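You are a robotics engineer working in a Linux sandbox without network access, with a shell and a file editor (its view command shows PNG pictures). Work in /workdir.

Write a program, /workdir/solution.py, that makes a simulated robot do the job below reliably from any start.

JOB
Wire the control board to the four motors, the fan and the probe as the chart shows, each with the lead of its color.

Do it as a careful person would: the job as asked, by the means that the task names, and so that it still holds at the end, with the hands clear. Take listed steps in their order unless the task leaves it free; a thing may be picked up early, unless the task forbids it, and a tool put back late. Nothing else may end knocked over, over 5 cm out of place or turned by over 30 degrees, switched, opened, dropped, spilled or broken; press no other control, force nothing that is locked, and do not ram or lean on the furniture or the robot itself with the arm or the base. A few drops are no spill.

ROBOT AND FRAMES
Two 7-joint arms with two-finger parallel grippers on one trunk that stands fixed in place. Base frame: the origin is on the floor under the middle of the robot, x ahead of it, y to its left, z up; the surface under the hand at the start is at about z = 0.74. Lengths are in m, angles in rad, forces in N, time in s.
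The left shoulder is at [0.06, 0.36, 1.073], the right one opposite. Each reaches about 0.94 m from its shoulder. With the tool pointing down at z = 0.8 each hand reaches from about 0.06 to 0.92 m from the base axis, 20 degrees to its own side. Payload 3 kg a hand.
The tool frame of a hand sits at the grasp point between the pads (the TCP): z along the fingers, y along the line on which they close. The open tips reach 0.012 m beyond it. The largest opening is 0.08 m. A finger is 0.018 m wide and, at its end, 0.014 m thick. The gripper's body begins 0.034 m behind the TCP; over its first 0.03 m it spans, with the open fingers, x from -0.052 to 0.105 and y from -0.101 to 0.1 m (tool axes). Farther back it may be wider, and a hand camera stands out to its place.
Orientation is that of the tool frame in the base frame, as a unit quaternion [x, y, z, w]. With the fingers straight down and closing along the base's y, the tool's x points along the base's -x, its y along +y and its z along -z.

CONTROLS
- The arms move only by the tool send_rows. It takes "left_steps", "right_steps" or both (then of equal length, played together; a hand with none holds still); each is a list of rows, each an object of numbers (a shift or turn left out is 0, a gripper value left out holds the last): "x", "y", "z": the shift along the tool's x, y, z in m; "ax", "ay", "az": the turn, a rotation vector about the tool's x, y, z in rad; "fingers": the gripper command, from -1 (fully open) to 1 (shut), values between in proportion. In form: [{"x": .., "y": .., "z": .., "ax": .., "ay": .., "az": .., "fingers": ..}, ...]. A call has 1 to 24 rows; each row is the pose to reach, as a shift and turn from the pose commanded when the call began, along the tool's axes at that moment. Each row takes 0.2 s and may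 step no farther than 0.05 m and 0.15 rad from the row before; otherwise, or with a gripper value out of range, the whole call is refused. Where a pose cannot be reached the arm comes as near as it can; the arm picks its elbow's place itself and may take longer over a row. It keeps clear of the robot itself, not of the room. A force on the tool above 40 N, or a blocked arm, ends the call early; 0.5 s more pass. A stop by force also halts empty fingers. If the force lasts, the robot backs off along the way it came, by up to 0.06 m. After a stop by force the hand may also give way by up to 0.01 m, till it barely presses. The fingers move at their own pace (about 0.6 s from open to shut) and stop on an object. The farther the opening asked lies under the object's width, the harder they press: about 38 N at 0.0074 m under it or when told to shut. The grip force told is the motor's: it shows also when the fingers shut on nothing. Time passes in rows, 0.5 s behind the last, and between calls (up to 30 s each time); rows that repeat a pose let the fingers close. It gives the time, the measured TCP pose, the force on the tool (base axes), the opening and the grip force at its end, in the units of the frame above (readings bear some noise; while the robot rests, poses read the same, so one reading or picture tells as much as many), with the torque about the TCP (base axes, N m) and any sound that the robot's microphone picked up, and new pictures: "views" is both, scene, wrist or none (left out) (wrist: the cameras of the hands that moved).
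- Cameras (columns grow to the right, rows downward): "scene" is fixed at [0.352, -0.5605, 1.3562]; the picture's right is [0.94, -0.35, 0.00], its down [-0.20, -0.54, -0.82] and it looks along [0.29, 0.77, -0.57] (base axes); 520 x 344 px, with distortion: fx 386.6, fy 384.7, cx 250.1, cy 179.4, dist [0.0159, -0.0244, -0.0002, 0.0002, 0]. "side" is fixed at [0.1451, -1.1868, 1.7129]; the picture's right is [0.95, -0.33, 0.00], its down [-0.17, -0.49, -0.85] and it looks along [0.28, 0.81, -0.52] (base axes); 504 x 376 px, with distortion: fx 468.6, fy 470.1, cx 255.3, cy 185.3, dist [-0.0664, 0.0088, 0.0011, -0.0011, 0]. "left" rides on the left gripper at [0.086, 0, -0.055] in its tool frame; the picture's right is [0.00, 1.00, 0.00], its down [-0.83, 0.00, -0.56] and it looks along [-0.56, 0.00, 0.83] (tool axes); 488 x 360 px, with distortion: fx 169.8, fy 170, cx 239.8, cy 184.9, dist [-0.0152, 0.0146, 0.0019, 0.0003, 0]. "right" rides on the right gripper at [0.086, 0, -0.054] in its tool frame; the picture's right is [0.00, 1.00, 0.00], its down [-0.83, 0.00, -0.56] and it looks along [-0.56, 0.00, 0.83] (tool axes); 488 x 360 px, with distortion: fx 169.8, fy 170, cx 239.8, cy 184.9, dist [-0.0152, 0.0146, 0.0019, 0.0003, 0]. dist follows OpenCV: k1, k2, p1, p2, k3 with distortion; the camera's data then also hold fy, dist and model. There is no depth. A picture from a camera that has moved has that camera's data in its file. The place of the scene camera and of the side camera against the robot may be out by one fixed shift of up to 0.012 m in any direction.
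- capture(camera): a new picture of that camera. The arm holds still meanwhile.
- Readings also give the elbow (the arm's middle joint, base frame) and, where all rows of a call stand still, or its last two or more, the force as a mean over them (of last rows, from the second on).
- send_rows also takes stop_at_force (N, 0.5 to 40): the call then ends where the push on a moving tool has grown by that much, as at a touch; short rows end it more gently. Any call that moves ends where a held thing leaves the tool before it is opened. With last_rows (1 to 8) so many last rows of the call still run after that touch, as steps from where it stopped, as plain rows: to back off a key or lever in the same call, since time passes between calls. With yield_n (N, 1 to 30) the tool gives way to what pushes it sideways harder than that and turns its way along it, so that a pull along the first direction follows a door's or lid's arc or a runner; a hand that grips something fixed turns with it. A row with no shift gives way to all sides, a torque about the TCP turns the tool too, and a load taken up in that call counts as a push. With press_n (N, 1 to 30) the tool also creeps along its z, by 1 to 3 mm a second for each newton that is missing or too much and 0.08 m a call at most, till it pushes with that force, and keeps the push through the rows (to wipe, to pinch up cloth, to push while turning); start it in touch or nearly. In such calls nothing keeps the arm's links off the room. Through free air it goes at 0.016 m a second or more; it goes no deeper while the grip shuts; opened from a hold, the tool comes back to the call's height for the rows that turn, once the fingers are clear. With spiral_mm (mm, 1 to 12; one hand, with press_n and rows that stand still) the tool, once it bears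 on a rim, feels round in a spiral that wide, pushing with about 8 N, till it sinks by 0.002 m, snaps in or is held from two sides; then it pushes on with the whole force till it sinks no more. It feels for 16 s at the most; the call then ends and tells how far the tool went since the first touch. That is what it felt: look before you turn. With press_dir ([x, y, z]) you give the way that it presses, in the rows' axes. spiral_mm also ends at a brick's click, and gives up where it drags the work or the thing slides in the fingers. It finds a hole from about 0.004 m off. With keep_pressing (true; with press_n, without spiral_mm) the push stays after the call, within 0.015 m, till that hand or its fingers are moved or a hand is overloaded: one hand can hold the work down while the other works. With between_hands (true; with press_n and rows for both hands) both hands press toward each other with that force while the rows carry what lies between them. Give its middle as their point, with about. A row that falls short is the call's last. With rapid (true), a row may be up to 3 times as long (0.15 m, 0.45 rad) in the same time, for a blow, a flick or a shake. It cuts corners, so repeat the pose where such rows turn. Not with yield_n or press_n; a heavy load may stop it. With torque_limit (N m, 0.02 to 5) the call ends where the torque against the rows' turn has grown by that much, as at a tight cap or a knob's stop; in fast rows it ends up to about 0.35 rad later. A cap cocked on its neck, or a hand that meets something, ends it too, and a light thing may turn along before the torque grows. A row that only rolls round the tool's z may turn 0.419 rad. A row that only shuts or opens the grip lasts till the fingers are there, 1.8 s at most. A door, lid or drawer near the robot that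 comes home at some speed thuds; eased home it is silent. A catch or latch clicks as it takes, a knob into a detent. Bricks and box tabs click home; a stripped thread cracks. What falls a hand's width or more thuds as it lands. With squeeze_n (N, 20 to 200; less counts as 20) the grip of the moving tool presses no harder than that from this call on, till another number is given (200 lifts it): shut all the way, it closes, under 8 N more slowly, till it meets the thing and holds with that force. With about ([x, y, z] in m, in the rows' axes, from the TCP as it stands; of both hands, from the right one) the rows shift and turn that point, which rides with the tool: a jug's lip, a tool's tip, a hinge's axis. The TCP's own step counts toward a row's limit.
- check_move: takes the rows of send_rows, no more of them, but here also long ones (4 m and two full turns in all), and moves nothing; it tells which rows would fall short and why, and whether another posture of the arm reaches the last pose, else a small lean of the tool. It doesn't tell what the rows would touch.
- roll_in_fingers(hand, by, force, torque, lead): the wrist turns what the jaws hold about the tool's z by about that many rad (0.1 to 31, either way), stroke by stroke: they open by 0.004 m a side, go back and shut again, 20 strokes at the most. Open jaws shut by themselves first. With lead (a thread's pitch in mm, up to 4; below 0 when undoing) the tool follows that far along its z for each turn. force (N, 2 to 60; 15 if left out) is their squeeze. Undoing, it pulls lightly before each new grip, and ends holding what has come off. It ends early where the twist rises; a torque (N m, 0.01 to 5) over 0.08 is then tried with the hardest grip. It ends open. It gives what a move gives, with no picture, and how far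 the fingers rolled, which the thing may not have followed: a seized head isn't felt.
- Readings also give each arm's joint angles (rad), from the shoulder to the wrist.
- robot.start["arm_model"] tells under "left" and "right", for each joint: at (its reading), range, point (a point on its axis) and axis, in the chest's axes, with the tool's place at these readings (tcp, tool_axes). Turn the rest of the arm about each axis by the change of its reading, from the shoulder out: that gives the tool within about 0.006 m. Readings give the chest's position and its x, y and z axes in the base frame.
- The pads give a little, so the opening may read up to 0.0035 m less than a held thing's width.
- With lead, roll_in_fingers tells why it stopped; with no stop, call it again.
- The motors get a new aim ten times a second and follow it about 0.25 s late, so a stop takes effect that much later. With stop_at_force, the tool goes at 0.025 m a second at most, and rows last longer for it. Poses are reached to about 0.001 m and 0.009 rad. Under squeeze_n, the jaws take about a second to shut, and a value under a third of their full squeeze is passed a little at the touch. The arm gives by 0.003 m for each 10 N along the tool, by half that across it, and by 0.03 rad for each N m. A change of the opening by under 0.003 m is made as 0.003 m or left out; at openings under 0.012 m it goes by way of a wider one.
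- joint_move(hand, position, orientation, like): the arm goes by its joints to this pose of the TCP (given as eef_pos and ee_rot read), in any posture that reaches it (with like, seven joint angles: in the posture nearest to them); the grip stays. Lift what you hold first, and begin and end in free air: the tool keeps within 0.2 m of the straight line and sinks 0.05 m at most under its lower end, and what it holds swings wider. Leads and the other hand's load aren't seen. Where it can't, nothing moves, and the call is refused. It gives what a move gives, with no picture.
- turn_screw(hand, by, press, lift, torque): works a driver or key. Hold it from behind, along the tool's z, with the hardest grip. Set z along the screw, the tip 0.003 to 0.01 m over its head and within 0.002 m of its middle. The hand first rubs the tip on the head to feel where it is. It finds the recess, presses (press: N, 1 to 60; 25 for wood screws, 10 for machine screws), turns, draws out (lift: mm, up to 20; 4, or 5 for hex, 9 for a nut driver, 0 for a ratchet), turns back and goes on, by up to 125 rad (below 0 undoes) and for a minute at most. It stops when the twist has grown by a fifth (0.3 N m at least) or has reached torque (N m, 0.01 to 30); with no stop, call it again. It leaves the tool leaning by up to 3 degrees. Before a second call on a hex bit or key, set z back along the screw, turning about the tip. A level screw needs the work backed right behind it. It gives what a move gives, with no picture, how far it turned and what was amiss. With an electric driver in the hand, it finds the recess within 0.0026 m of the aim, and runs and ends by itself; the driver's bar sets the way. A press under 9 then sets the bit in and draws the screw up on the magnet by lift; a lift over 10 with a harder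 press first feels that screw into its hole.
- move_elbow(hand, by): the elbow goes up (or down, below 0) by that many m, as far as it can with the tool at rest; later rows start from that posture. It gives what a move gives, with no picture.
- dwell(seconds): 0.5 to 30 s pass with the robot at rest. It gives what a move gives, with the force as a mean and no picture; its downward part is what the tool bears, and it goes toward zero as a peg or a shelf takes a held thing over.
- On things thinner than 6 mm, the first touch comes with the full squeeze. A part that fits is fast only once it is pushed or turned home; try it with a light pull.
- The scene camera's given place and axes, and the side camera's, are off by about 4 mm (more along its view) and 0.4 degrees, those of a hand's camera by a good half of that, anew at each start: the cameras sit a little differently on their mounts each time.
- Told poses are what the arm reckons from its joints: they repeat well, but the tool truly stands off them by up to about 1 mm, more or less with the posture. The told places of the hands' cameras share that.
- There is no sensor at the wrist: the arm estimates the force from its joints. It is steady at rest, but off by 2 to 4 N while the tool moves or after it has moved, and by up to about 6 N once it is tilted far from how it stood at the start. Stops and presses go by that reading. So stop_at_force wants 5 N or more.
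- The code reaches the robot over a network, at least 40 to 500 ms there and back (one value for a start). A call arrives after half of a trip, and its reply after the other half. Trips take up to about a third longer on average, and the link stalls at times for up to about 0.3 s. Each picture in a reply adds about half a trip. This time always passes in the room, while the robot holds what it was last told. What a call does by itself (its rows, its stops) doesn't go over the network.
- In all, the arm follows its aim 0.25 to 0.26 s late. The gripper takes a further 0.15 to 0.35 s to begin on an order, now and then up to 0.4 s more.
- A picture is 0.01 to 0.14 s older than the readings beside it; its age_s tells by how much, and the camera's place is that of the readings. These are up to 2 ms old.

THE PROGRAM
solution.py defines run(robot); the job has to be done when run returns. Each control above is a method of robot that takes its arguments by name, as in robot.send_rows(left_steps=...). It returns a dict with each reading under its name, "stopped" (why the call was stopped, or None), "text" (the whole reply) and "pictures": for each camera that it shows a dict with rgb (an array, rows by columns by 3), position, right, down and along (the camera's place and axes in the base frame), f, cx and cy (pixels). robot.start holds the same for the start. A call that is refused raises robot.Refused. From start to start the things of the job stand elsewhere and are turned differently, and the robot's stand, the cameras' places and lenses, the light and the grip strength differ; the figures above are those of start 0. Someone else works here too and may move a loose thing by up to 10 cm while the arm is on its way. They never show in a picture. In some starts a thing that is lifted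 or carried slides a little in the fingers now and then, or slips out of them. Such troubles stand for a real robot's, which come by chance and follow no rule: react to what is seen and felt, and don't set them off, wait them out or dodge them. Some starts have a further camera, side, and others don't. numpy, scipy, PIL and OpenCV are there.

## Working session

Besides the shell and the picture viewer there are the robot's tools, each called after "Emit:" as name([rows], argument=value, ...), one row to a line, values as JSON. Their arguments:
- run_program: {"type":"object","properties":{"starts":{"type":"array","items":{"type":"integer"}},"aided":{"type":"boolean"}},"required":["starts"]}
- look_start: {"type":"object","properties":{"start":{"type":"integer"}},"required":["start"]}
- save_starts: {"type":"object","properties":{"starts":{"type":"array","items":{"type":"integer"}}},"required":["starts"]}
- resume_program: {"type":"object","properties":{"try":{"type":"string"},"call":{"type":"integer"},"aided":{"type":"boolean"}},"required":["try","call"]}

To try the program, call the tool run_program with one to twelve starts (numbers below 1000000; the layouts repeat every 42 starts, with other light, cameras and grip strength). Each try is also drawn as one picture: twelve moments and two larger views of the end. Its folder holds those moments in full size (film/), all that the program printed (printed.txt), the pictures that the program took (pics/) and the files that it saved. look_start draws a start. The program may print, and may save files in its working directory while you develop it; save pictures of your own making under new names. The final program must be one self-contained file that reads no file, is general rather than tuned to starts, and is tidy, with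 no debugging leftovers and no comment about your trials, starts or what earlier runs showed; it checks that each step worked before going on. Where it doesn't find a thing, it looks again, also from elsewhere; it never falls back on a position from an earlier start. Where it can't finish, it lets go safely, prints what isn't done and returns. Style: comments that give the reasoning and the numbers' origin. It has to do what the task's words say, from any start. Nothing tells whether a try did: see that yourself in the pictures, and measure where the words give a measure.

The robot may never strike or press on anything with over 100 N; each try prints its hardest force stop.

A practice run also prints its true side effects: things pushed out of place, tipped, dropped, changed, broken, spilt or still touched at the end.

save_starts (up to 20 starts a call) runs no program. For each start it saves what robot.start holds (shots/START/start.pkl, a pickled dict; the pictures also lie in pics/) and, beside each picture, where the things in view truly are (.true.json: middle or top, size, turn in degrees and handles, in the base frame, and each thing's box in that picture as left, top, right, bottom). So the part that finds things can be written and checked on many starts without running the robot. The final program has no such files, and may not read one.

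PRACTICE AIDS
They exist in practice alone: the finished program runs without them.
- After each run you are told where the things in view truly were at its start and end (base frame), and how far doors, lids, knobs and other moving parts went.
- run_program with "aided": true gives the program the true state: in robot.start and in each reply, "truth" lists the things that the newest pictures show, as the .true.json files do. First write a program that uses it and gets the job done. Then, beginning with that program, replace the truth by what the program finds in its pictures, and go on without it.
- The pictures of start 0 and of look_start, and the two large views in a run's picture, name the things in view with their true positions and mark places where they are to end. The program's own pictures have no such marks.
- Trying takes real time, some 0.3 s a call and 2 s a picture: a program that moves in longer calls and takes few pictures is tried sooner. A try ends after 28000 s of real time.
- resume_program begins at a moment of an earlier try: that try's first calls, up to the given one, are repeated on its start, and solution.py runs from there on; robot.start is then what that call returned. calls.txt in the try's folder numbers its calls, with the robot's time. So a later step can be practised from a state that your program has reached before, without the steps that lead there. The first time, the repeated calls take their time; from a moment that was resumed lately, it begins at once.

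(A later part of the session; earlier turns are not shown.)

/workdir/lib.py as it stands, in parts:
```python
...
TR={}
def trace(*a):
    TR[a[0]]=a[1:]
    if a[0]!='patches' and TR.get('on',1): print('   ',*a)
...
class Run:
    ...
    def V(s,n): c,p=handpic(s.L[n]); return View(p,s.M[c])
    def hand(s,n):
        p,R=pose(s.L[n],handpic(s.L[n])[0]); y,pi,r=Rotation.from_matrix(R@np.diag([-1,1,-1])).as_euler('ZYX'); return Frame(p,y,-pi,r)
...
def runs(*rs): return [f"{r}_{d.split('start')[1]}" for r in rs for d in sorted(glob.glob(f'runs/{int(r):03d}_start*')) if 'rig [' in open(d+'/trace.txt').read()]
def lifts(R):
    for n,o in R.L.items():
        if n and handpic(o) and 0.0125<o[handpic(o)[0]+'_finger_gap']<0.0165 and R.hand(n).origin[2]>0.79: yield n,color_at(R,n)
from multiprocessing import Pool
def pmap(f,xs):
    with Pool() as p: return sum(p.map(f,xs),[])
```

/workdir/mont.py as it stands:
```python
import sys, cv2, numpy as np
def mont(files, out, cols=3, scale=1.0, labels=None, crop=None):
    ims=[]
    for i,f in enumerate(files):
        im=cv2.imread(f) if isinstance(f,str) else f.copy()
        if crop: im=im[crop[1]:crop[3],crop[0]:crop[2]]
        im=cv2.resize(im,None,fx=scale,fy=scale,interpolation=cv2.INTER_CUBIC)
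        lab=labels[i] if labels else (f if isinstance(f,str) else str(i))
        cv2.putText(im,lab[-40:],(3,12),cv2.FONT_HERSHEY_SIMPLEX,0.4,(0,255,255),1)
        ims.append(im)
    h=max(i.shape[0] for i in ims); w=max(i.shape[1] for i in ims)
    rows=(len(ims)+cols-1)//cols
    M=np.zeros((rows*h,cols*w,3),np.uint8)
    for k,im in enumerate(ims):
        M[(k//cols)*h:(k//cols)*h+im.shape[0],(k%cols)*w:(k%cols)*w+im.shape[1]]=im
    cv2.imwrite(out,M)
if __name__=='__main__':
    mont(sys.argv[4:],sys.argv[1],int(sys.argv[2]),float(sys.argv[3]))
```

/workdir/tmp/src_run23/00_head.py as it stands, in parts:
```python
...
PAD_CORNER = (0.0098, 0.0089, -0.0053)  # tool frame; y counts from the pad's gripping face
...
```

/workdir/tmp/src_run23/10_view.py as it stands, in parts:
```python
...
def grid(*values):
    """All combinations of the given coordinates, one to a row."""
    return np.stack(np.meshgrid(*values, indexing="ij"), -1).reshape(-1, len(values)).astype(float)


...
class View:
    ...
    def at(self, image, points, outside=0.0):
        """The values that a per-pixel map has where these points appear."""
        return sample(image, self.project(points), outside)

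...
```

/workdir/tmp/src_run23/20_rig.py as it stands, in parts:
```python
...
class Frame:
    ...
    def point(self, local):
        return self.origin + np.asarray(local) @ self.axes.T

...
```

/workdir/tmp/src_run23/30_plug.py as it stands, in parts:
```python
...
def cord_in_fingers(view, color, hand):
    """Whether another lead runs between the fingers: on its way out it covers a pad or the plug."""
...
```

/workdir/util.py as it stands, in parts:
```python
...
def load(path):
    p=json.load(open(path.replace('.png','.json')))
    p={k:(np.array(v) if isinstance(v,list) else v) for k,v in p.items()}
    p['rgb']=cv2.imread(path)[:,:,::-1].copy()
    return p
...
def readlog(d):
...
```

View /workdir/tmp/m.png

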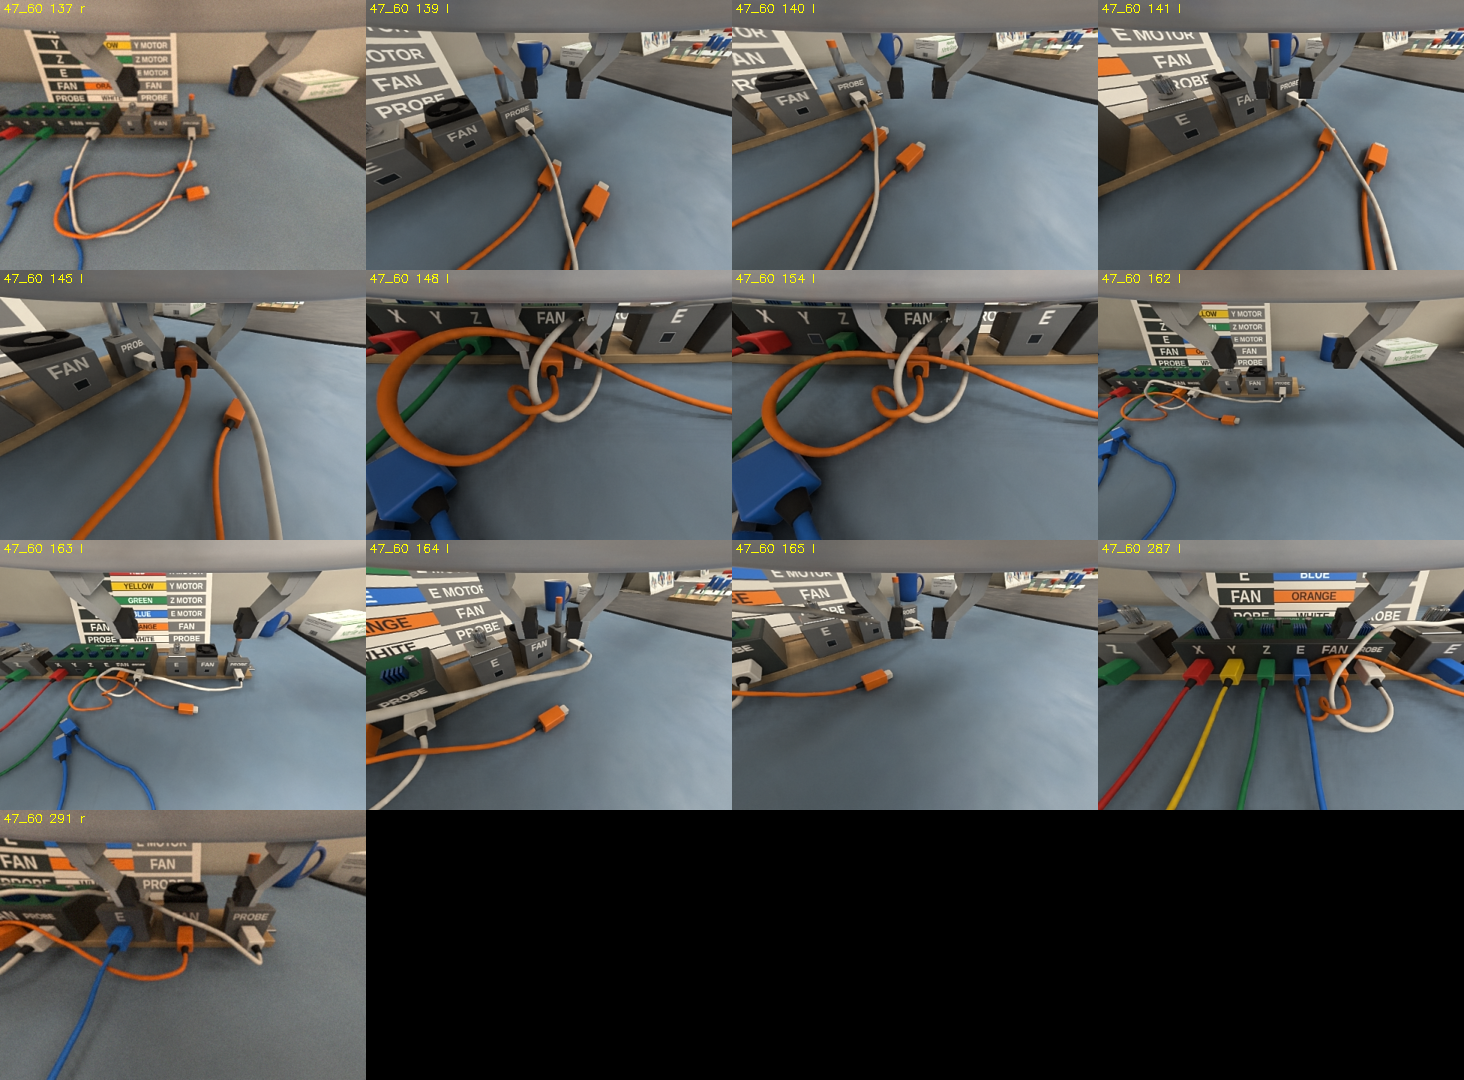

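```bash
cd /workdir && cat lib.py util.py; sed -n '/^class View/,/^def measure_mount/p' src/10_view.py
```

```text
import glob
from util import load,readlog,handpic,save,pickle,json
from mont import mont
for _f in sorted(glob.glob('/workdir/src/*.py')): exec(compile(open(_f).read(),_f,'exec'))
np.set_printoptions(precision=2,suppress=True,linewidth=170)
def pose(o,c): return np.array(o[c+'_eef_pos']),Rotation.from_quat(o[c+'_ee_rot']).as_matrix()
TR={}
def trace(*a):
    TR[a[0]]=a[1:]
    if a[0]!='patches' and TR.get('on',1): print('   ',*a)
import itertools,time
def draw(im,v,fr,col=(0,255,255),Z=1,o=(0,0),half=None):
    half=BODY if half is None else half
    V=grid([-1,1],[-1,1],[-1,1])*half
    uv=(v.project(fr.point(np.r_[V,[[0,0,0.007],[TIP,0,0.004]]]))-o+.5)*Z-.5
    P=lambda i:tuple(np.round(uv[i]).astype(int).tolist())
    for i in range(8):
        for j in range(i):
            if bin(i^j).count('1')==1: cv2.line(im,P(i),P(j),col,1)
    cv2.line(im,P(8),P(9),col,1)
def zoom(v,fr,Z=3,r=40,txt=''):
    o=np.round(v.project(fr.origin)).astype(int)-r
    im=cv2.getRectSubPix(np.ascontiguousarray(v.pixels[:,:,::-1]),(2*r,2*r),(float(o[0]+r-.5),float(o[1]+r-.5)))
    im=cv2.resize(im,None,fx=Z,fy=Z,interpolation=cv2.INTER_CUBIC); draw(im,v,fr,Z=Z,o=o)
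    return im[::-1,::-1].copy()
def true_plugs(T):
    out=[]
    for t in T:
        if 'plug' in t['name'] and 'white' not in t['name']:
            y=np.radians(t['yaw']+90); out.append((t['name'].split()[0],Frame(t['centre']-0.0045*unit(y),y)))
        if t['name']=='white lead':
            e=np.array(sorted(sorted(t['corners'])[2:],key=lambda c:c[1])); d=e[1]-e[0]; y=np.arctan2(-d[0],d[1])
            out+=[('white',Frame(q+0.0198*unit(y),y)) for q in e]
    return out
import re,functools
class Run:
    def __init__(s,name):
        r,st=name.split('_'); s.d=f'runs/{int(r):03d}_start{st}'; s.L=L=readlog(s.d); s.T=open(s.d+'/trace.txt').read(); s.M={}
        for c in ['left','right']:
            m=[]
            for n,o in L.items():
                if len(m)<7 and c in o['pictures'] and o[c+'_finger_gap']>0.078:
                    k=measure_mount(o['pictures'][c],*pose(o,c),o[c+'_finger_gap'])
                    if k is not None: m.append(k)
            s.M[c]=np.median(m,0)
        m=re.search(r'rig \[(.*?)\] (\S+)',s.T); s.rig=Frame(np.array(m.group(1).split(),float)/1000,float(m.group(2)))
    def V(s,n): c,p=handpic(s.L[n]); return View(p,s.M[c])
    def hand(s,n):
        p,R=pose(s.L[n],handpic(s.L[n])[0]); y,pi,r=Rotation.from_matrix(R@np.diag([-1,1,-1])).as_euler('ZYX'); return Frame(p,y,-pi,r)
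    def lying(s):
        for m in re.finditer(r'\[(\d+)\] lying (\w+) \[(.*?)\] \[(.*?)\]',s.T):
            yield int(m.group(1)),m.group(2),Frame(s.rig.point(np.array(m.group(3).split(),float)/1000),*np.radians(np.array(m.group(4).split(),float)))
    def held(s):
        for m in re.finditer(r'\[(\d+)\] (CONNECT (\w+) (\S+)|held)',s.T):
            if m.group(3): c=m.group(3); y=min(PORTS+DEVICES,key=lambda k:abs(k-float(m.group(4))))
            else: yield int(m.group(1)),c,y
def color_at(R,n):
    return [m.group(2) for m in re.finditer(r'\[(\d+)\] CONNECT (\w+)',R.T) if int(m.group(1))<n][-1]
def runs(*rs): return [f"{r}_{d.split('start')[1]}" for r in rs for d in sorted(glob.glob(f'runs/{int(r):03d}_start*')) if 'rig [' in open(d+'/trace.txt').read()]
def lifts(R):
    for n,o in R.L.items():
        if n and handpic(o) and 0.0125<o[handpic(o)[0]+'_finger_gap']<0.0165 and R.hand(n).origin[2]>0.79: yield n,color_at(R,n)
from multiprocessing import Pool
def pmap(f,xs):
    with Pool() as p: return sum(p.map(f,xs),[])
import numpy as np, cv2, json, pickle
def load(path):
    p=json.load(open(path.replace('.png','.json')))
    p={k:(np.array(v) if isinstance(v,list) else v) for k,v in p.items()}
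    p['rgb']=cv2.imread(path)[:,:,::-1].copy()
    return p
def proj(p,X):
    X=np.asarray(X,float); d=X-p['position']
    z=d@p['along']; x=d@p['right']/z; y=d@p['down']/z
    k1,k2,p1,p2,k3=p['dist']; r2=x*x+y*y; g=1+k1*r2+k2*r2*r2+k3*r2**3
    xd=x*g+2*p1*x*y+p2*(r2+2*x*x); yd=y*g+p1*(r2+2*y*y)+2*p2*x*y
    u=p['f']*xd+p['cx']; v=p['fy']*yd+p['cy']
    bad=(z<=0)|(r2>4)
    return np.stack([np.where(bad,-1e4,u),np.where(bad,-1e4,v)],-1)
def ray(p,uv):
    uv=np.asarray(uv,float).reshape(-1,1,2)
    K=np.array([[p['f'],0,p['cx']],[0,p['fy'],p['cy']],[0,0,1]])
    n=cv2.undistortPointsIter(uv,K,np.array(p['dist'],float),None,None,(3,50,1e-9)).reshape(-1,2)
    return n[:,:1]*p['right']+n[:,1:]*p['down']+p['along']
def onz(p,uv,z):
    d=ray(p,uv); return p['position']+d*((z-p['position'][2])/d[:,2:])
def warp(p,o,eu,ev,w,h,interp=cv2.INTER_CUBIC):
    u,v=np.meshgrid(np.arange(w),np.arange(h))
    X=np.array(o)+u[...,None]*np.array(eu)+v[...,None]*np.array(ev)
    m=proj(p,X).astype(np.float32)
    return cv2.remap(p['rgb'],m[...,0],m[...,1],interp)
def top(p,z=0.745,res=0.001,x1=1.0,y1=0.7,x0=0.3,y0=-0.4):
    im=warp(p,[x1,y1,z],[0,-res,0],[-res,0,0],int((y1-y0)/res),int((x1-x0)/res))
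    return im
def save(f,rgb): cv2.imwrite(f,np.ascontiguousarray(rgb[:,:,::-1]) if rgb.ndim==3 else rgb)
def readlog(d):
    out={}
    with open(d+'/log.pkl','rb') as f:
        while True:
            try: n,name,kw,o=pickle.load(f)
            except Exception: break
            for p in o['pictures'].values(): p['rgb']=cv2.imdecode(p['rgb'],1)
            o['_name'],o['_kw']=name,kw; out[n]=o
    return out
def handpic(o):
    for c in ['left','right']:
        if c in o['pictures']: return c,o['pictures'][c]
class View:
    """A picture with its camera. mount is the camera's true shift (its own axes) and roll."""

    def __init__(self, picture, mount=np.zeros(4), table_rgb=None):
        told = np.array([picture["right"], picture["down"], picture["along"]], float)
        self.position = np.asarray(picture["position"], float) + mount[:3] @ told
        self.axes = axes_at(mount[3]).T @ told
        self.focal = np.array([picture["f"], picture.get("fy", picture["f"])])
        self.centre = np.array([picture["cx"], picture["cy"]])
        self.dist = np.asarray(picture.get("dist", np.zeros(5)), float)
        self.pixels = picture["rgb"]
        if table_rgb is not None:
            self.table_rgb = table_rgb

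    def project(self, points):
        """Pixels of base-frame points; what lies far outside the view goes to -1e4."""
        p = (np.asarray(points) - self.position) @ self.axes.T
        x, y = (p[..., i] / np.maximum(p[..., 2], 1e-4) for i in (0, 1))
        k1, k2, p1, p2, k3 = self.dist
        r2 = x * x + y * y
        gain = 1 + r2 * (k1 + r2 * (k2 + r2 * k3))
        bent = np.stack([x * gain + 2 * p1 * x * y + p2 * (r2 + 2 * x * x),
                         y * gain + p1 * (r2 + 2 * y * y) + 2 * p2 * x * y], -1)
        return np.where(r2[..., None] < 4.0, bent * self.focal + self.centre, -1e4)

    def at(self, image, points, outside=0.0):
        """The values that a per-pixel map has where these points appear."""
        return sample(image, self.project(points), outside)

    @cached_property
    def rgb(self):
        return self.pixels.astype(np.float32)

    @cached_property
    def grey(self):
        return self.rgb.mean(2)

    @cached_property
    def table_rgb(self):
        """The bench's color. It fills the first rows, which look down past the fingers."""
        height, width = self.grey.shape
        pixels = self.rgb[:height * 2 // 5:2, width // 6:-width // 6:2].reshape(-1, 3)
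        tint = pixels / (pixels.sum(1, keepdims=True) + 1)
        off = np.linalg.norm(tint - np.median(tint, axis=0), axis=1)
        return np.median(pixels[off <= max(0.06, np.median(off))], axis=0)  # without the leads

    @cached_property
    def balanced(self):
        return (self.rgb + 1) * TABLE_RGB / (self.table_rgb + 1)

    @cached_property
    def hsv(self):
        return cv2.split(cv2.cvtColor(self.balanced, cv2.COLOR_RGB2HSV))

    def hue_mask(self, middle, tolerance, least):
        """How surely each pixel has about that hue and at least that saturation (0 to 1)."""
        hue, saturation, value = self.hsv
        off = np.abs((hue - middle + 180) % 360 - 180)
        return (ramp(off, tolerance + 2, tolerance - 2) * ramp(value, 0.12, 0.25)
                * ramp(saturation, least - 0.08, least + 0.08))

    @cached_property
    def masks(self):
        """For each lead color, and for black, how surely each pixel shows it (0 to 1)."""
        _, saturation, value = self.hsv
        masks = {color: self.hue_mask(*limits) for color, limits in HUES.items()}
        # The bench stays bluish even where it shines, white plastic is warm even in shade.
        warmth = (self.balanced[..., 0] - self.balanced[..., 2]) / value
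        masks["white"] = (ramp(warmth + 0.15 * np.maximum(value - 1.2, 0), -0.04, 0.05)
                          * ramp(value, 0.7, 1.0) * ramp(saturation, 0.38, 0.28))
        masks["black"] = (ramp(value, 0.75, 0.45) * ramp(warmth, -0.22, -0.08)
                          * ramp(saturation, 0.6, 0.4))
        return masks


def find_pad_corners(view, position, axes, gap):
    """Where the corner between black pad and light finger shows: (points, pixels, contrast).

    Both edges at that corner have the finger behind them, so the background does not matter.
    """
    points, pixels, contrasts = [], [], []
    for side in (-1, 1):
        corner = np.array([PAD_CORNER[0], side * (gap / 2 + PAD_CORNER[1]), PAD_CORNER[2]])
        edges = []
        for along in ([0, 0, 1], [-1, 0, 0]):
            line = corner + np.outer(np.linspace(0.002, 0.015, 12), along)
            uv = view.project(position + line @ axes.T)
            normal = (uv[-1] - uv[0])[::-1] * [1, -1]
            edges.append((uv, normal * side * np.sign(normal[0]) / np.linalg.norm(normal)))
        shift = np.zeros(2)
        for reach, step, half in ((18, 1.0, 1.5), (1.5, 0.1, 0.8)):
            steps = np.arange(-reach, reach + step / 2, step)
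            shifts = (shift + grid(steps, steps))[:, None]
            score = 1.0
            for uv, normal in edges:
                rise = (sample(view.grey, uv + shifts + half * normal)
                        - sample(view.grey, uv + shifts - half * normal))
                score = score * np.maximum(rise.mean(1) - rise.std(1), 0)
            shift = shifts[score.argmax(), 0]
        points.append(position + axes @ corner)
        pixels.append(view.project(points[-1]) + shift)
        contrasts.append(np.sqrt(score.max()))
    return np.array(points), np.array(pixels), min(contrasts)


def measure_mount(picture, position, axes, gap):
```

```bash
cd /workdir && cat > t_caught2.py <<'E'
from lib import *
TR['on']=0
ys=np.arange(0.026,-0.0261,-0.0004); zs=np.arange(0.024,-0.0121,-0.0004)
G=grid([-PAD_CORNER[0]],ys,zs)
def f(name):
    if name=='42_2538':
        R=Run('24_2538'); R.d='runs/042_start2538'; R.L=readlog(R.d); R.T=open(R.d+'/trace.txt').read()
    else: R=Run(name)
    out=[]
    for n,c in lifts(R):
        v=R.V(n); h=R.hand(n)
        bal=v.at(v.balanced,h.point(G)).reshape(len(ys),len(zs),3).transpose(1,0,2)
        out.append((name,n,c,cord_in_fingers(v,c,h),bal.astype(np.float32)))
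    return out
if __name__=='__main__':
    D=pmap(f,runs(18,19,20,21,22,24,47)+['42_2538']); pickle.dump(D,open('tmp/lifts.pkl','wb'))
    print(len(D),[(d[0],d[1],d[2]) for d in D if d[3]])
    rng=np.random.default_rng(0)
    S=[d for d in D if d[3] or (d[0],d[1]) in (('47_60',145),('42_2538',14))]; S+=[D[i] for i in rng.choice(len(D),36-len(S))]
    mont([(np.clip(d[4][...,::-1]*150,0,255)).astype(np.uint8) for d in S],'tmp/m.png',6,1.8,labels=[f'{d[0]} {d[1]} {int(d[3])}' for d in S])
E
python t_caught2.py
```

```text
multiprocessing.pool.RemoteTraceback: 
"""
Traceback (most recent call last):
  File "/workdir/t_caught2.py", line 10, in f
    for n,c in lifts(R):
               ~~~~~^^^
  File "/workdir/lib.py", line 62, in lifts
    if n and handpic(o) and 0.0125<o[handpic(o)[0]+'_finger_gap']<0.0165 and R.hand(n).origin[2]>0.79: yield n,color_at(R,n)
                                   ~^^^^^^^^^^^^^^^^^^^^^^^^^^^^^
KeyError: 'left_finger_gap'
"""

The above exception was the direct cause of the following exception:

Traceback (most recent call last):
  File "/workdir/t_caught2.py", line 16, in <module>
    D=pmap(f,runs(18,19,20,21,22,24,47)+['42_2538']); pickle.dump(D,open('tmp/lifts.pkl','wb'))
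  File "/workdir/lib.py", line 65, in pmap
    with Pool() as p: return sum(p.map(f,xs),[])
                                 ~~~~~^^^^^^
KeyError: 'left_finger_gap'
```

View /workdir/tmp/m.png

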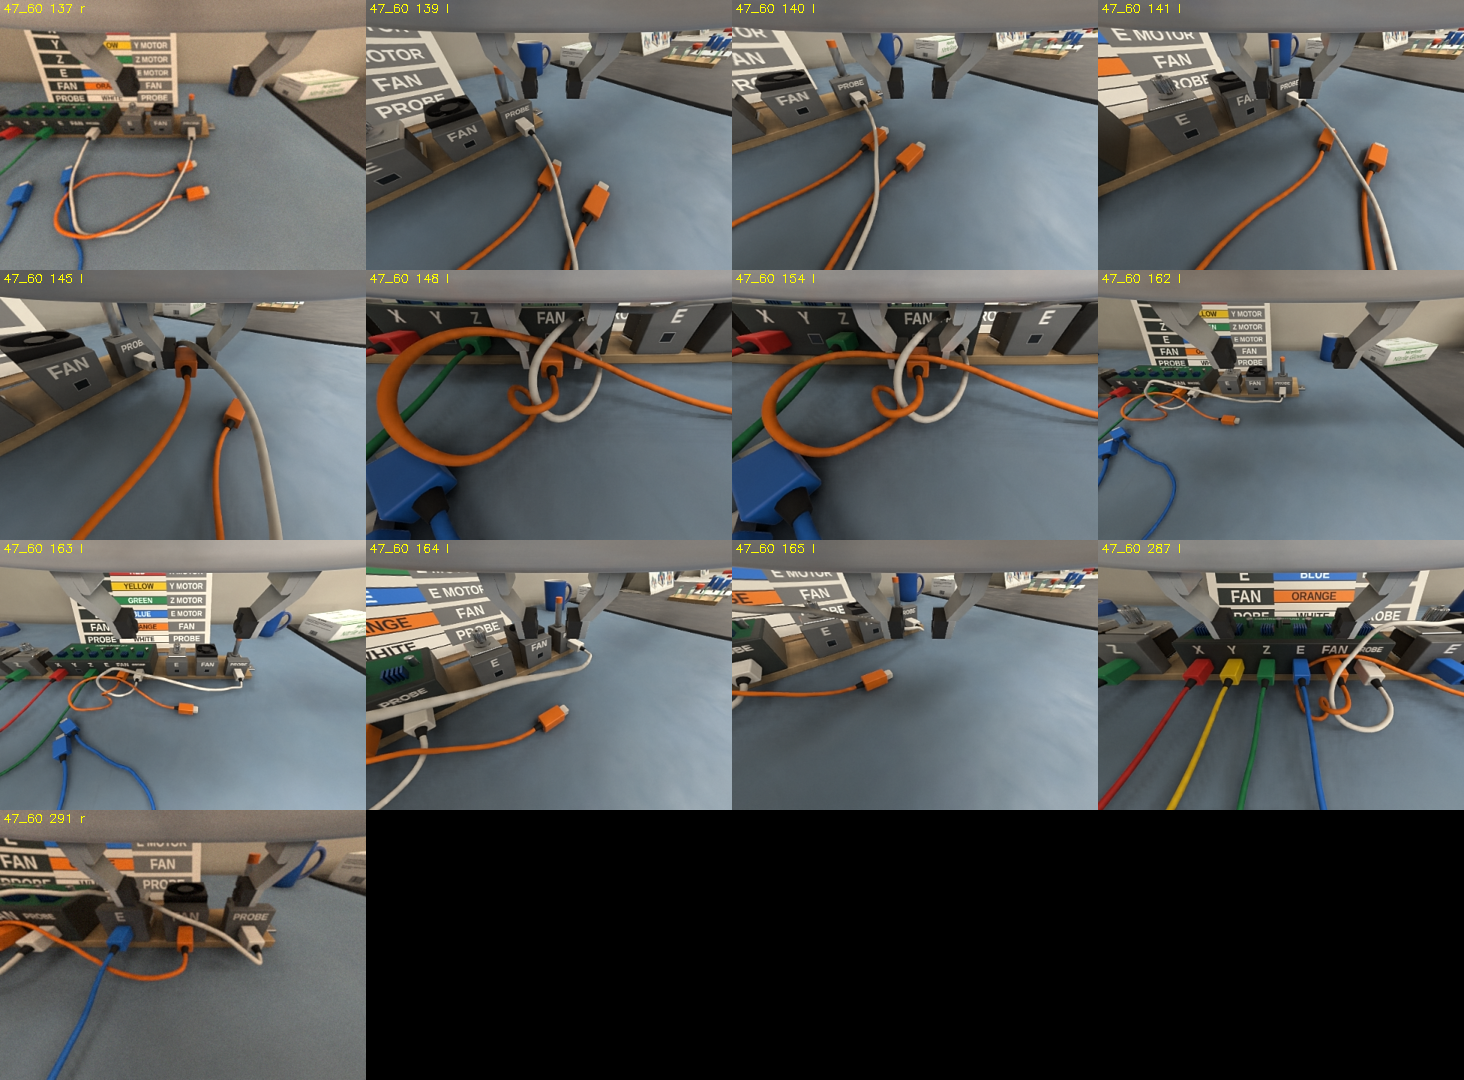

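```bash
cd /workdir && sed -i "s/0.0125<o\[handpic(o)\[0\]+'_finger_gap'\]<0.0165/0.0125<o.get(handpic(o)[0]+'_finger_gap',0)<0.0165/" lib.py && python t_caught2.py
```

```text
625 [('18_1001', 190, 'red'), ('21_265', 144, 'red'), ('22_216', 191, 'yellow'), ('22_4203', 267, 'orange'), ('24_2538', 321, 'orange'), ('47_55', 149, 'red')]
```

View /workdir/tmp/m.png

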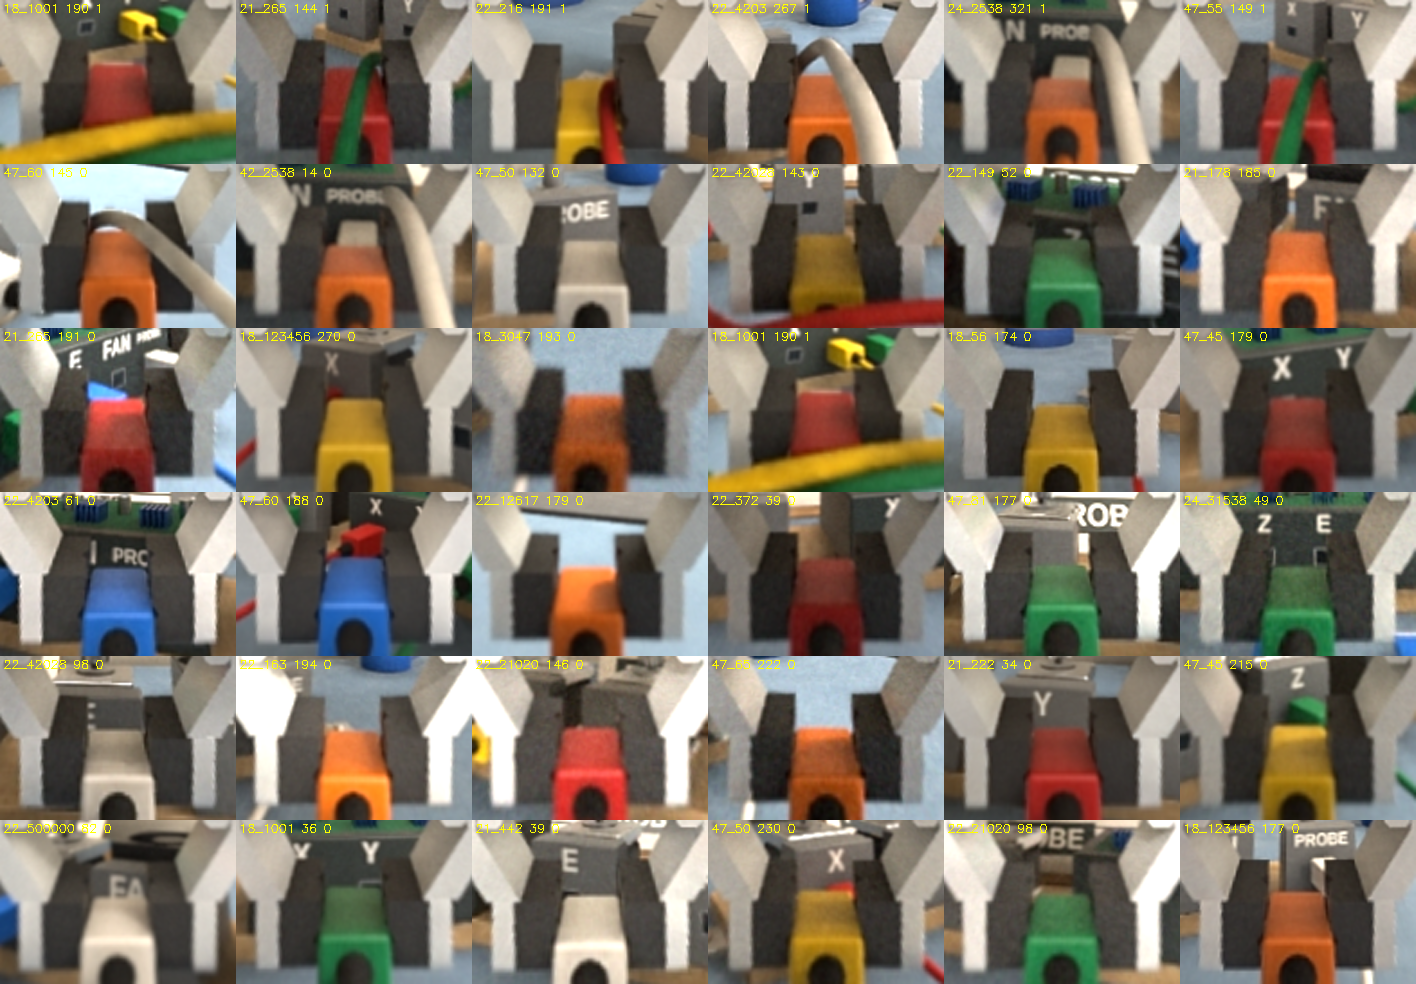

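```bash
cd /workdir && python - <<'E'
from lib import *
D=pickle.load(open('tmp/lifts.pkl','rb'))
ys=np.arange(0.026,-0.0261,-0.0004); zs=np.arange(0.024,-0.0121,-0.0004)
Y,Z=np.meshgrid(ys,zs)
for (y0,y1,z1,k) in ((0.0095,0.0146,0.013,1.8),(0.0095,0.0146,0.009,1.8),(0.0095,0.0146,0.009,1.6),(0.0095,0.0146,0.006,1.6),(0.009,0.0146,0.009,2.0)):
    m=(abs(Y)>y0)&(abs(Y)<y1)&(Z>-0.007)&(Z<z1)
    R=[]
    for d in D:
        if d[2]=='white': continue
        g=d[4].mean(2)[m]; R.append((round(float((g>k*np.median(g)).sum()*0.64)),d[0],d[1],d[2],int(d[3])))
    print(y0,y1,z1,k,sorted(R)[::-1][:11])
E
```

```text
0.0095 0.0146 0.013 1.8 [(328, '24_2538', 321, 'orange', 1), (215, '42_2538', 14, 'orange', 0), (194, '24_2538', 232, 'blue', 0), (178, '21_222', 204, 'orange', 0), (175, '22_4203', 267, 'orange', 1), (163, '47_60', 145, 'orange', 0), (163, '18_39', 261, 'orange', 0), (158, '21_486', 206, 'orange', 0), (145, '18_1001', 190, 'red', 1), (111, '18_37', 214, 'orange', 0), (88, '47_60', 170, 'orange', 0)]
0.0095 0.0146 0.009 1.8 [(239, '24_2538', 321, 'orange', 1), (168, '24_2538', 232, 'blue', 0), (150, '22_4203', 267, 'orange', 1), (141, '47_60', 145, 'orange', 0), (131, '42_2538', 14, 'orange', 0), (127, '18_1001', 190, 'red', 1), (77, '21_222', 204, 'orange', 0), (59, '18_39', 261, 'orange', 0), (54, '21_486', 206, 'orange', 0), (29, '18_37', 214, 'orange', 0), (10, '21_265', 273, 'orange', 0)]
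0.0095 0.0146 0.009 1.6 [(251, '24_2538', 321, 'orange', 1), (179, '24_2538', 232, 'blue', 0), (156, '22_4203', 267, 'orange', 1), (143, '47_60', 145, 'orange', 0), (141, '42_2538', 14, 'orange', 0), (139, '18_1001', 190, 'red', 1), (97, '18_39', 261, 'orange', 0), (86, '18_37', 214, 'orange', 0), (83, '21_222', 204, 'orange', 0), (81, '21_486', 206, 'orange', 0), (56, '22_500000', 210, 'orange', 0)]
0.0095 0.0146 0.006 1.6 [(196, '24_2538', 321, 'orange', 1), (156, '22_4203', 267, 'orange', 1), (142, '24_2538', 232, 'blue', 0), (141, '18_1001', 190, 'red', 1), (122, '47_60', 145, 'orange', 0), (97, '42_2538', 14, 'orange', 0), (17, '21_222', 204, 'orange', 0), (11, '18_37', 214, 'orange', 0), (8, '21_486', 206, 'orange', 0), (8, '18_39', 261, 'orange', 0), (8, '18_1001', 127, 'orange', 0)]
0.009 0.0146 0.009 2.0 [(229, '24_2538', 321, 'orange', 1), (170, '22_4203', 267, 'orange', 1), (163, '24_2538', 232, 'blue', 0), (145, '47_60', 145, 'orange', 0), (127, '18_1001', 190, 'red', 1), (122, '42_2538', 14, 'orange', 0), (76, '21_222', 204, 'orange', 0), (51, '18_39', 261, 'orange', 0), (28, '21_486', 206, 'orange', 0), (8, '21_265', 273, 'orange', 0), (5, '22_163', 211, 'orange', 0)]
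```

```bash
cd /workdir && ls && wc -l src/*.py && cat src/30_plug.py
```

```text
ba0.py
base0.py
build.py
devlog.py
ed.py
hack.py
lastpics.py
lib.py
mont.py
pics
pp.py
runs
seg.sh
seq.sh
sh.py
shots
show.py
solution.py
src
start0
t_blue.py
t_c2.py
t_caught2.py
t_ch3.py
t_ch4.py
t_chart.py
t_chart0.py
t_elbow.py
t_fit.py
t_gr.py
t_held.py
t_ins.py
t_lab0.py
t_lab2.py
t_lab3.py
t_ly.py
t_met.py
t_moved.py
t_occ.py
t_plug.py
t_put.py
t_replay.py
t_rig.py
t_roll.py
t_stiff.py
t_top.py
t_trap.py
t_trap2.py
t_word.py
t_x.py
tmp
tr.py
tr.sh
tr2.sh
trb.sh
util.py
   94 src/00_head.py
  147 src/10_view.py
  218 src/20_rig.py
  257 src/30_plug.py
  203 src/40_arm.py
  602 src/50_job.py
 1521 total


# ----------------------------------------------------------------------------------------- plugs
def crosses_box(eye, points, low, high, before=np.inf):
    """Whether the sight lines to points pass through a box; with before=1, ahead of the points."""
    with np.errstate(divide="ignore", invalid="ignore"):
        a, b = ((corner - eye) / (points - eye) for corner in (low, high))
    enter, leave = np.minimum(a, b).max(1), np.maximum(a, b).min(1)
    return (enter < leave) & (enter < before)


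# Test points in the plug's frame: in the body, just round it, on the nose, the sleeve and the cord.
IN_BODY = np.r_[grid([-12, -6, 0, 6, 12], [-6, 0, 6], [6]),
                grid([-12, 0, 12], [-6, 6], [-5])] / 1000
ROUND_BODY = np.r_[grid([-12, -4, 4, 12], [-10.5, 10.5], [-7, 8]),
                   grid([-17, 17], [-7.5, 7.5], [-7, 8])] / 1000
ON_NOSE = grid([18, 20.5], [-2.5, 2.5], [3]) / 1000
ON_SLEEVE = grid([-22, -19.5, -17], [0], [1]) / 1000
ON_CORD = grid([-34, -31, -28], [0], [-1]) / 1000


def plug_scores(view, color, origins, yaw):
    """How much a level plug at each origin looks like the picture: 1 is a perfect match."""
    frame = Frame(origins.mean(0), yaw)
    eye = frame.local(view.position)

    def share(name, local):
        if not len(local):
            return 0.5  # a part that the body hides counts neither way
        return view.at(view.masks[name], origins[:, None] + local @ frame.axes.T).mean(1)

    def clear(local, margin, before=np.inf):
        return local[~crosses_box(eye, local, -BODY - margin, BODY + margin, before)]

    body = share(color, IN_BODY) - share(color, clear(ROUND_BODY, 0.001))
    nose = share("white", clear(ON_NOSE, 0.0005, 1))
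    sleeve = share("black", clear(ON_SLEEVE, 0.0005, 1))
    return 0.55 * body + 0.12 * nose + 0.2 * sleeve + 0.13 * share(color, ON_CORD)


def match_plug(views, color, near):
    """The level plug close to a point that matches the views best: (score, frame)."""
    def search(plug, step, degrees, rises=(0.0,)):
        steps = np.arange(-2, 3) * step
        sight = views[0].position - plug.origin
        origins = plug.origin + grid(steps, steps, rises) @ [[1, 0, 0], [0, 1, 0], sight / sight[2]]
        yaws = plug.yaw + np.radians(degrees)
        scores = np.mean([[plug_scores(view, color, origins, yaw) for yaw in yaws]
                          for view in views], axis=0)
        turn, place = np.unravel_index(scores.argmax(), scores.shape)
        return scores.max(), Frame(origins[place], yaws[turn])

    # It may lie on other leads, but one view cannot tell how high.
    rises = (0.0, 0.004, 0.008, 0.013, 0.018) if len(views) > 1 else (0.0,)
    rough = search(Frame(near, 0.0), 0.004, np.arange(0, 360, 15), rises)[1]
    # The rough steps may miss the thin parts that tell front from back, so both ways are tried.
    better = search(rough, 0.0015, np.r_[-12:13:4, 168:193:4])[1]
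    return search(better, 0.0006, (-3, 0, 3))


def in_sight(view, points, margin=0):
    """Whether points show in the part of a hand's picture that its fingers never cover."""
    uv = view.project(points)
    return ((uv > margin) & (uv + margin < [view.grey.shape[1] - 1, FINGER_ROW])).all(-1)


def plain_to_see(view, rig, points, margin):
    """Whether points on the bench show well: not behind the rig, and from 28 degrees or more."""
    eye, local = rig.local(view.position), rig.local(points)
    steep = (eye - local)[:, 2] > np.sin(np.radians(28)) * np.linalg.norm(eye - local, axis=1)
    return in_sight(view, points, margin) & steep & ~crosses_box(eye, local, *RIG_BOX, 1)


def find_plugs(view, rig, color, seated):
    """The loose plugs of that color on the bench as (score, frame), best first."""
    step = 0.003
    xs, ys = np.arange(-BENCH_DEPTH, 0.08, step), np.arange(-0.62, 0.62, step)
    points = rig.point(grid(xs, ys, [BODY[2] - SOCKET_HEIGHT]))
    usable = plain_to_see(view, rig, points, 0)
    for plug in seated:
        usable &= ~crosses_box(plug.local(view.position), plug.local(points),
                               -BODY - 0.002, BODY + 0.002)
    cover = np.zeros(len(points))
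    cover[usable] = view.at(view.masks[color], points[usable])
    # Blurred by 5 mm, a body keeps 0.85 of its color, or half under a cord; a cord keeps a third.
    cover = ndimage.gaussian_filter(cover.reshape(len(xs), -1), 0.005 / step).ravel()
    found = []
    for _ in range(8):
        if cover.max() < 0.43:
            break
        near = points[cover.argmax()]
        cover[np.linalg.norm(points - near, axis=1) < 0.018] = 0
        if in_sight(view, near, 15):
            found.append(match_plug([view], color, near))
    plugs = []
    for score, frame in sorted(found, key=lambda item: -item[0]):
        if all(distance(frame, other) > 2 * BODY[2] for _, other in plugs):
            plugs.append((score, frame))
    return plugs


def crossings(view, rig, upper, lower):
    """How much shows one lead crossing over another, cutting a gap into a straight stretch."""
    points = rig.point(grid(np.arange(-BENCH_DEPTH, -0.02, 0.002), np.arange(-0.5, 0.5, 0.002),
                            [2 * CORD_RADIUS - SOCKET_HEIGHT]))
    points = points[in_sight(view, points, 20)]
    points = points[view.at(view.masks[upper], points) > 0.8]
    lines = np.array([np.outer(np.arange(0.006, 0.025, 0.003), unit(angle))
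                      for angle in np.arange(0, np.pi, 0.1)])
    before, after = (view.at(view.masks[lower], points[:, None, None] + side * lines).mean(2)
                     for side in (-1, 1))
    return np.sum(np.minimum(before, after).max(1) > 0.6)


def box_outline(eye, low, high, count):
    """Points on the edges that bound a box as seen from eye, each with its edge's direction."""
    middle, half = np.add(low, high) / 2, np.subtract(high, low) / 2
    rows = []
    for k in range(3):
        i, j = (k + 1) % 3, (k + 2) % 3
        for a, b in grid([-1, 1], [-1, 1]):
            # Such an edge lies between a face that is seen and one that is not.
            if (a * (eye - middle)[i] > half[i]) != (b * (eye - middle)[j] > half[j]):
                for t in np.linspace(-0.8, 0.8, count):
                    point = middle.copy()
                    point[[i, j, k]] += a * half[i], b * half[j], t * half[k]
                    rows.append(np.r_[point, np.eye(3)[k]])
    return np.array(rows)


def plug_outline(eye, color):
    """The outline of what shows the plug's color, in its frame: (points, directions)."""
    def beside(rows, box):
        return rows[~crosses_box(eye, rows[:, :3], *box)]

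    body = (EDGE_ROUNDING - BODY, BODY - EDGE_ROUNDING)
    rows = box_outline(eye, *body, 6)
    if color == "white":  # the light grey nose does not stand out from this body
        rows = np.r_[beside(rows, NOSE_BOX), beside(box_outline(eye, *NOSE_BOX, 3), body)]
    return np.hsplit(beside(rows, SLEEVE_BOX), 2)


def find_edges(view, color, plug, reach):
    """A plug's outline within reach pixels of where it should be.

    Gives points on it (plug frame), the edge's pixel and normal for each, and which were seen.
    """
    local, directions = plug_outline(plug.local(view.position), color)
    uv = view.project(plug.point(local))
    normals = (view.project(plug.point(local + 0.001 * directions)) - uv)[:, ::-1] * [1, -1]
    normals /= np.linalg.norm(normals, axis=1, keepdims=True) + 1e-9
    normals *= np.sign(((uv - view.project(plug.origin)) * normals).sum(1))[:, None]
    steps = np.arange(-reach, reach + 0.01, 0.125)

    def profile(image, offset):
        return sample(image, uv[:, None] + (steps[:, None] + offset) * normals[:, None])

    # An edge is a jump in the picture with the plug's color inside it and not outside.
    mask = view.masks[color]
    jump = np.linalg.norm(profile(view.balanced, 0.75) - profile(view.balanced, -0.75), axis=2)
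    leaves = profile(mask, -2.0) * (1 - np.minimum(profile(mask, 2.0), profile(mask, 3.5)))
    strength = ndimage.gaussian_filter1d(jump, 4, axis=1) * ramp(leaves, 0.1, 0.5)
    return local, uv + steps[strength.argmax(1), None] * normals, normals, strength.max(1) > 0.08


def fit_outline(views, color, plug, spread, reaches):
    """Fit the body's outline to the pictures' edges: (frame, share of the outline that is met).

    The plug is where it is said to be, give or take spread (along, across, up, yaw, pitch, roll);
    reaches lists how many pixels to search in each round. An edge is good to about 0.7 px.
    """
    def frame_of(x):
        return Frame.of(plug.numbers + np.r_[axes_at(plug.yaw) @ x[:3], x[3:]])

    def misses(x):
        frame = frame_of(x)
        return np.concatenate([((view.project(frame.point(local)) - pixels) * normals).sum(1)[seen]
                               for view, (local, pixels, normals, seen) in zip(views, edges)])

    x = np.zeros(6)
    for reach in reaches:
        edges = [find_edges(view, color, frame_of(x), reach) for view in views]
        x = least_squares(lambda x: np.r_[misses(x) / 0.7, x / spread], x,
                          loss="soft_l1", x_scale=spread).x
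    return frame_of(x), np.sum(np.abs(misses(x)) < 1.2) / sum(len(edge[0]) for edge in edges)


def refine_lying(views, color, plug):
    """A loose plug, which may lie askew on other leads."""
    return fit_outline(views, color, plug, [0.002, 0.002, 0.002, 0.1, 0.08, 0.08], (3.5, 2.5, 1.5))


def refine_held(view, color, plug):
    """A plug between the pads, which let it slide, tip and, being soft, roll a little."""
    if color == "blue":
        view.masks[color] = view.hue_mask(*DULL_BLUE)
    return fit_outline([view], color, plug, [0.001, 0.0006, 0.002, 0.02, 0.05, 0.04], (7, 4, 2))


def refine_seated(views, color, plug):
    """A plug in a socket, which leaves it free only to stand out."""
    return fit_outline(views, color, plug, [0.003, 0.0005, 0.0002, 0.02, 0.02, 0.02], (5, 3, 1.5))


def cord_in_fingers(view, color, hand):
    """Whether another lead runs between the fingers: on its way out it covers a pad or the plug."""
    step = 0.0005
    spots = grid([-PAD_CORNER[0]], np.arange(-0.0145, 0.0146, step), np.arange(-0.007, 0.013, step))
    low = spots[:, 2] < 0.002
    for name in set(COLORS) - {color}:
        # Higher up only the pads count, and not for white, since their tops may shine.
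        used = low if name == "white" else low | (np.abs(spots[:, 1]) > BODY[1])
        if view.at(view.masks[name], hand.point(spots[used])).sum() > 80:  # 5 mm of cord
            return True
    return False


def follow_cord(views, color, plug):
    """The first 8 cm of a plug's cord, as frames 5 mm apart that point along it to the plug.

    The cord is stiff enough for that stretch to be an arc; the one that the views show is taken.
    """
    step = 0.005
    length = np.arange(1, 17) * step
    arcs = grid(np.arange(-0.3, 0.31, 0.05), np.arange(-30, 31, 1.0), np.arange(-0.2, 0.31, 0.05))
    turn, bend, slope = arcs.T[..., None]
    yaws = plug.yaw + turn + bend * length
    x, y, z = plug.point([SLEEVE_END, 0, 0])
    points = np.stack([x - step * np.cumsum(np.cos(yaws), 1), y - step * np.cumsum(np.sin(yaws), 1),
                       np.maximum(z + slope * length, TABLE_ABOUT + CORD_RADIUS)], -1)
    shows = np.mean([view.at(ndimage.gaussian_filter(view.masks[color], 1.5), points)
                     for view in views], axis=0)
    best = shows.sum(1).argmax()
    seen = shows[best] > 0.4
    return list(map(Frame, points[best, seen], yaws[best, seen]))


def in_other_leads(views, color, points):
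    """Which points lie in a lead of another color: all views that see them show it there."""
    seen = np.array([in_sight(view, points) for view in views])
    taken = np.zeros(len(points), bool)
    for name in set(COLORS) - {color}:
        shows = np.array([view.at(view.masks[name], points) > 0.3 for view in views])
        taken |= (shows | ~seen).all(0)
    return taken & (seen.sum(0) > 1)


def cord_course(one, other):
    """About where the cord between two plugs runs: a cubic curve of the cord's length."""
    t = np.linspace(0, 1, 40)[:, None]
    a, b = (plug.point([SLEEVE_END, 0, 0]) for plug in (one, other))
    for pull in np.arange(0.3, 0.0, -0.01):
        curve = ((1 - t) ** 3 * a + 3 * (1 - t) ** 2 * t * (a - pull * one.ahead)
                 + 3 * (1 - t) * t ** 2 * (b - pull * other.ahead) + t ** 3 * b)
        if np.linalg.norm(np.diff(curve, axis=0), axis=1).sum() < CORD_LENGTH:
            break
    return curve
```

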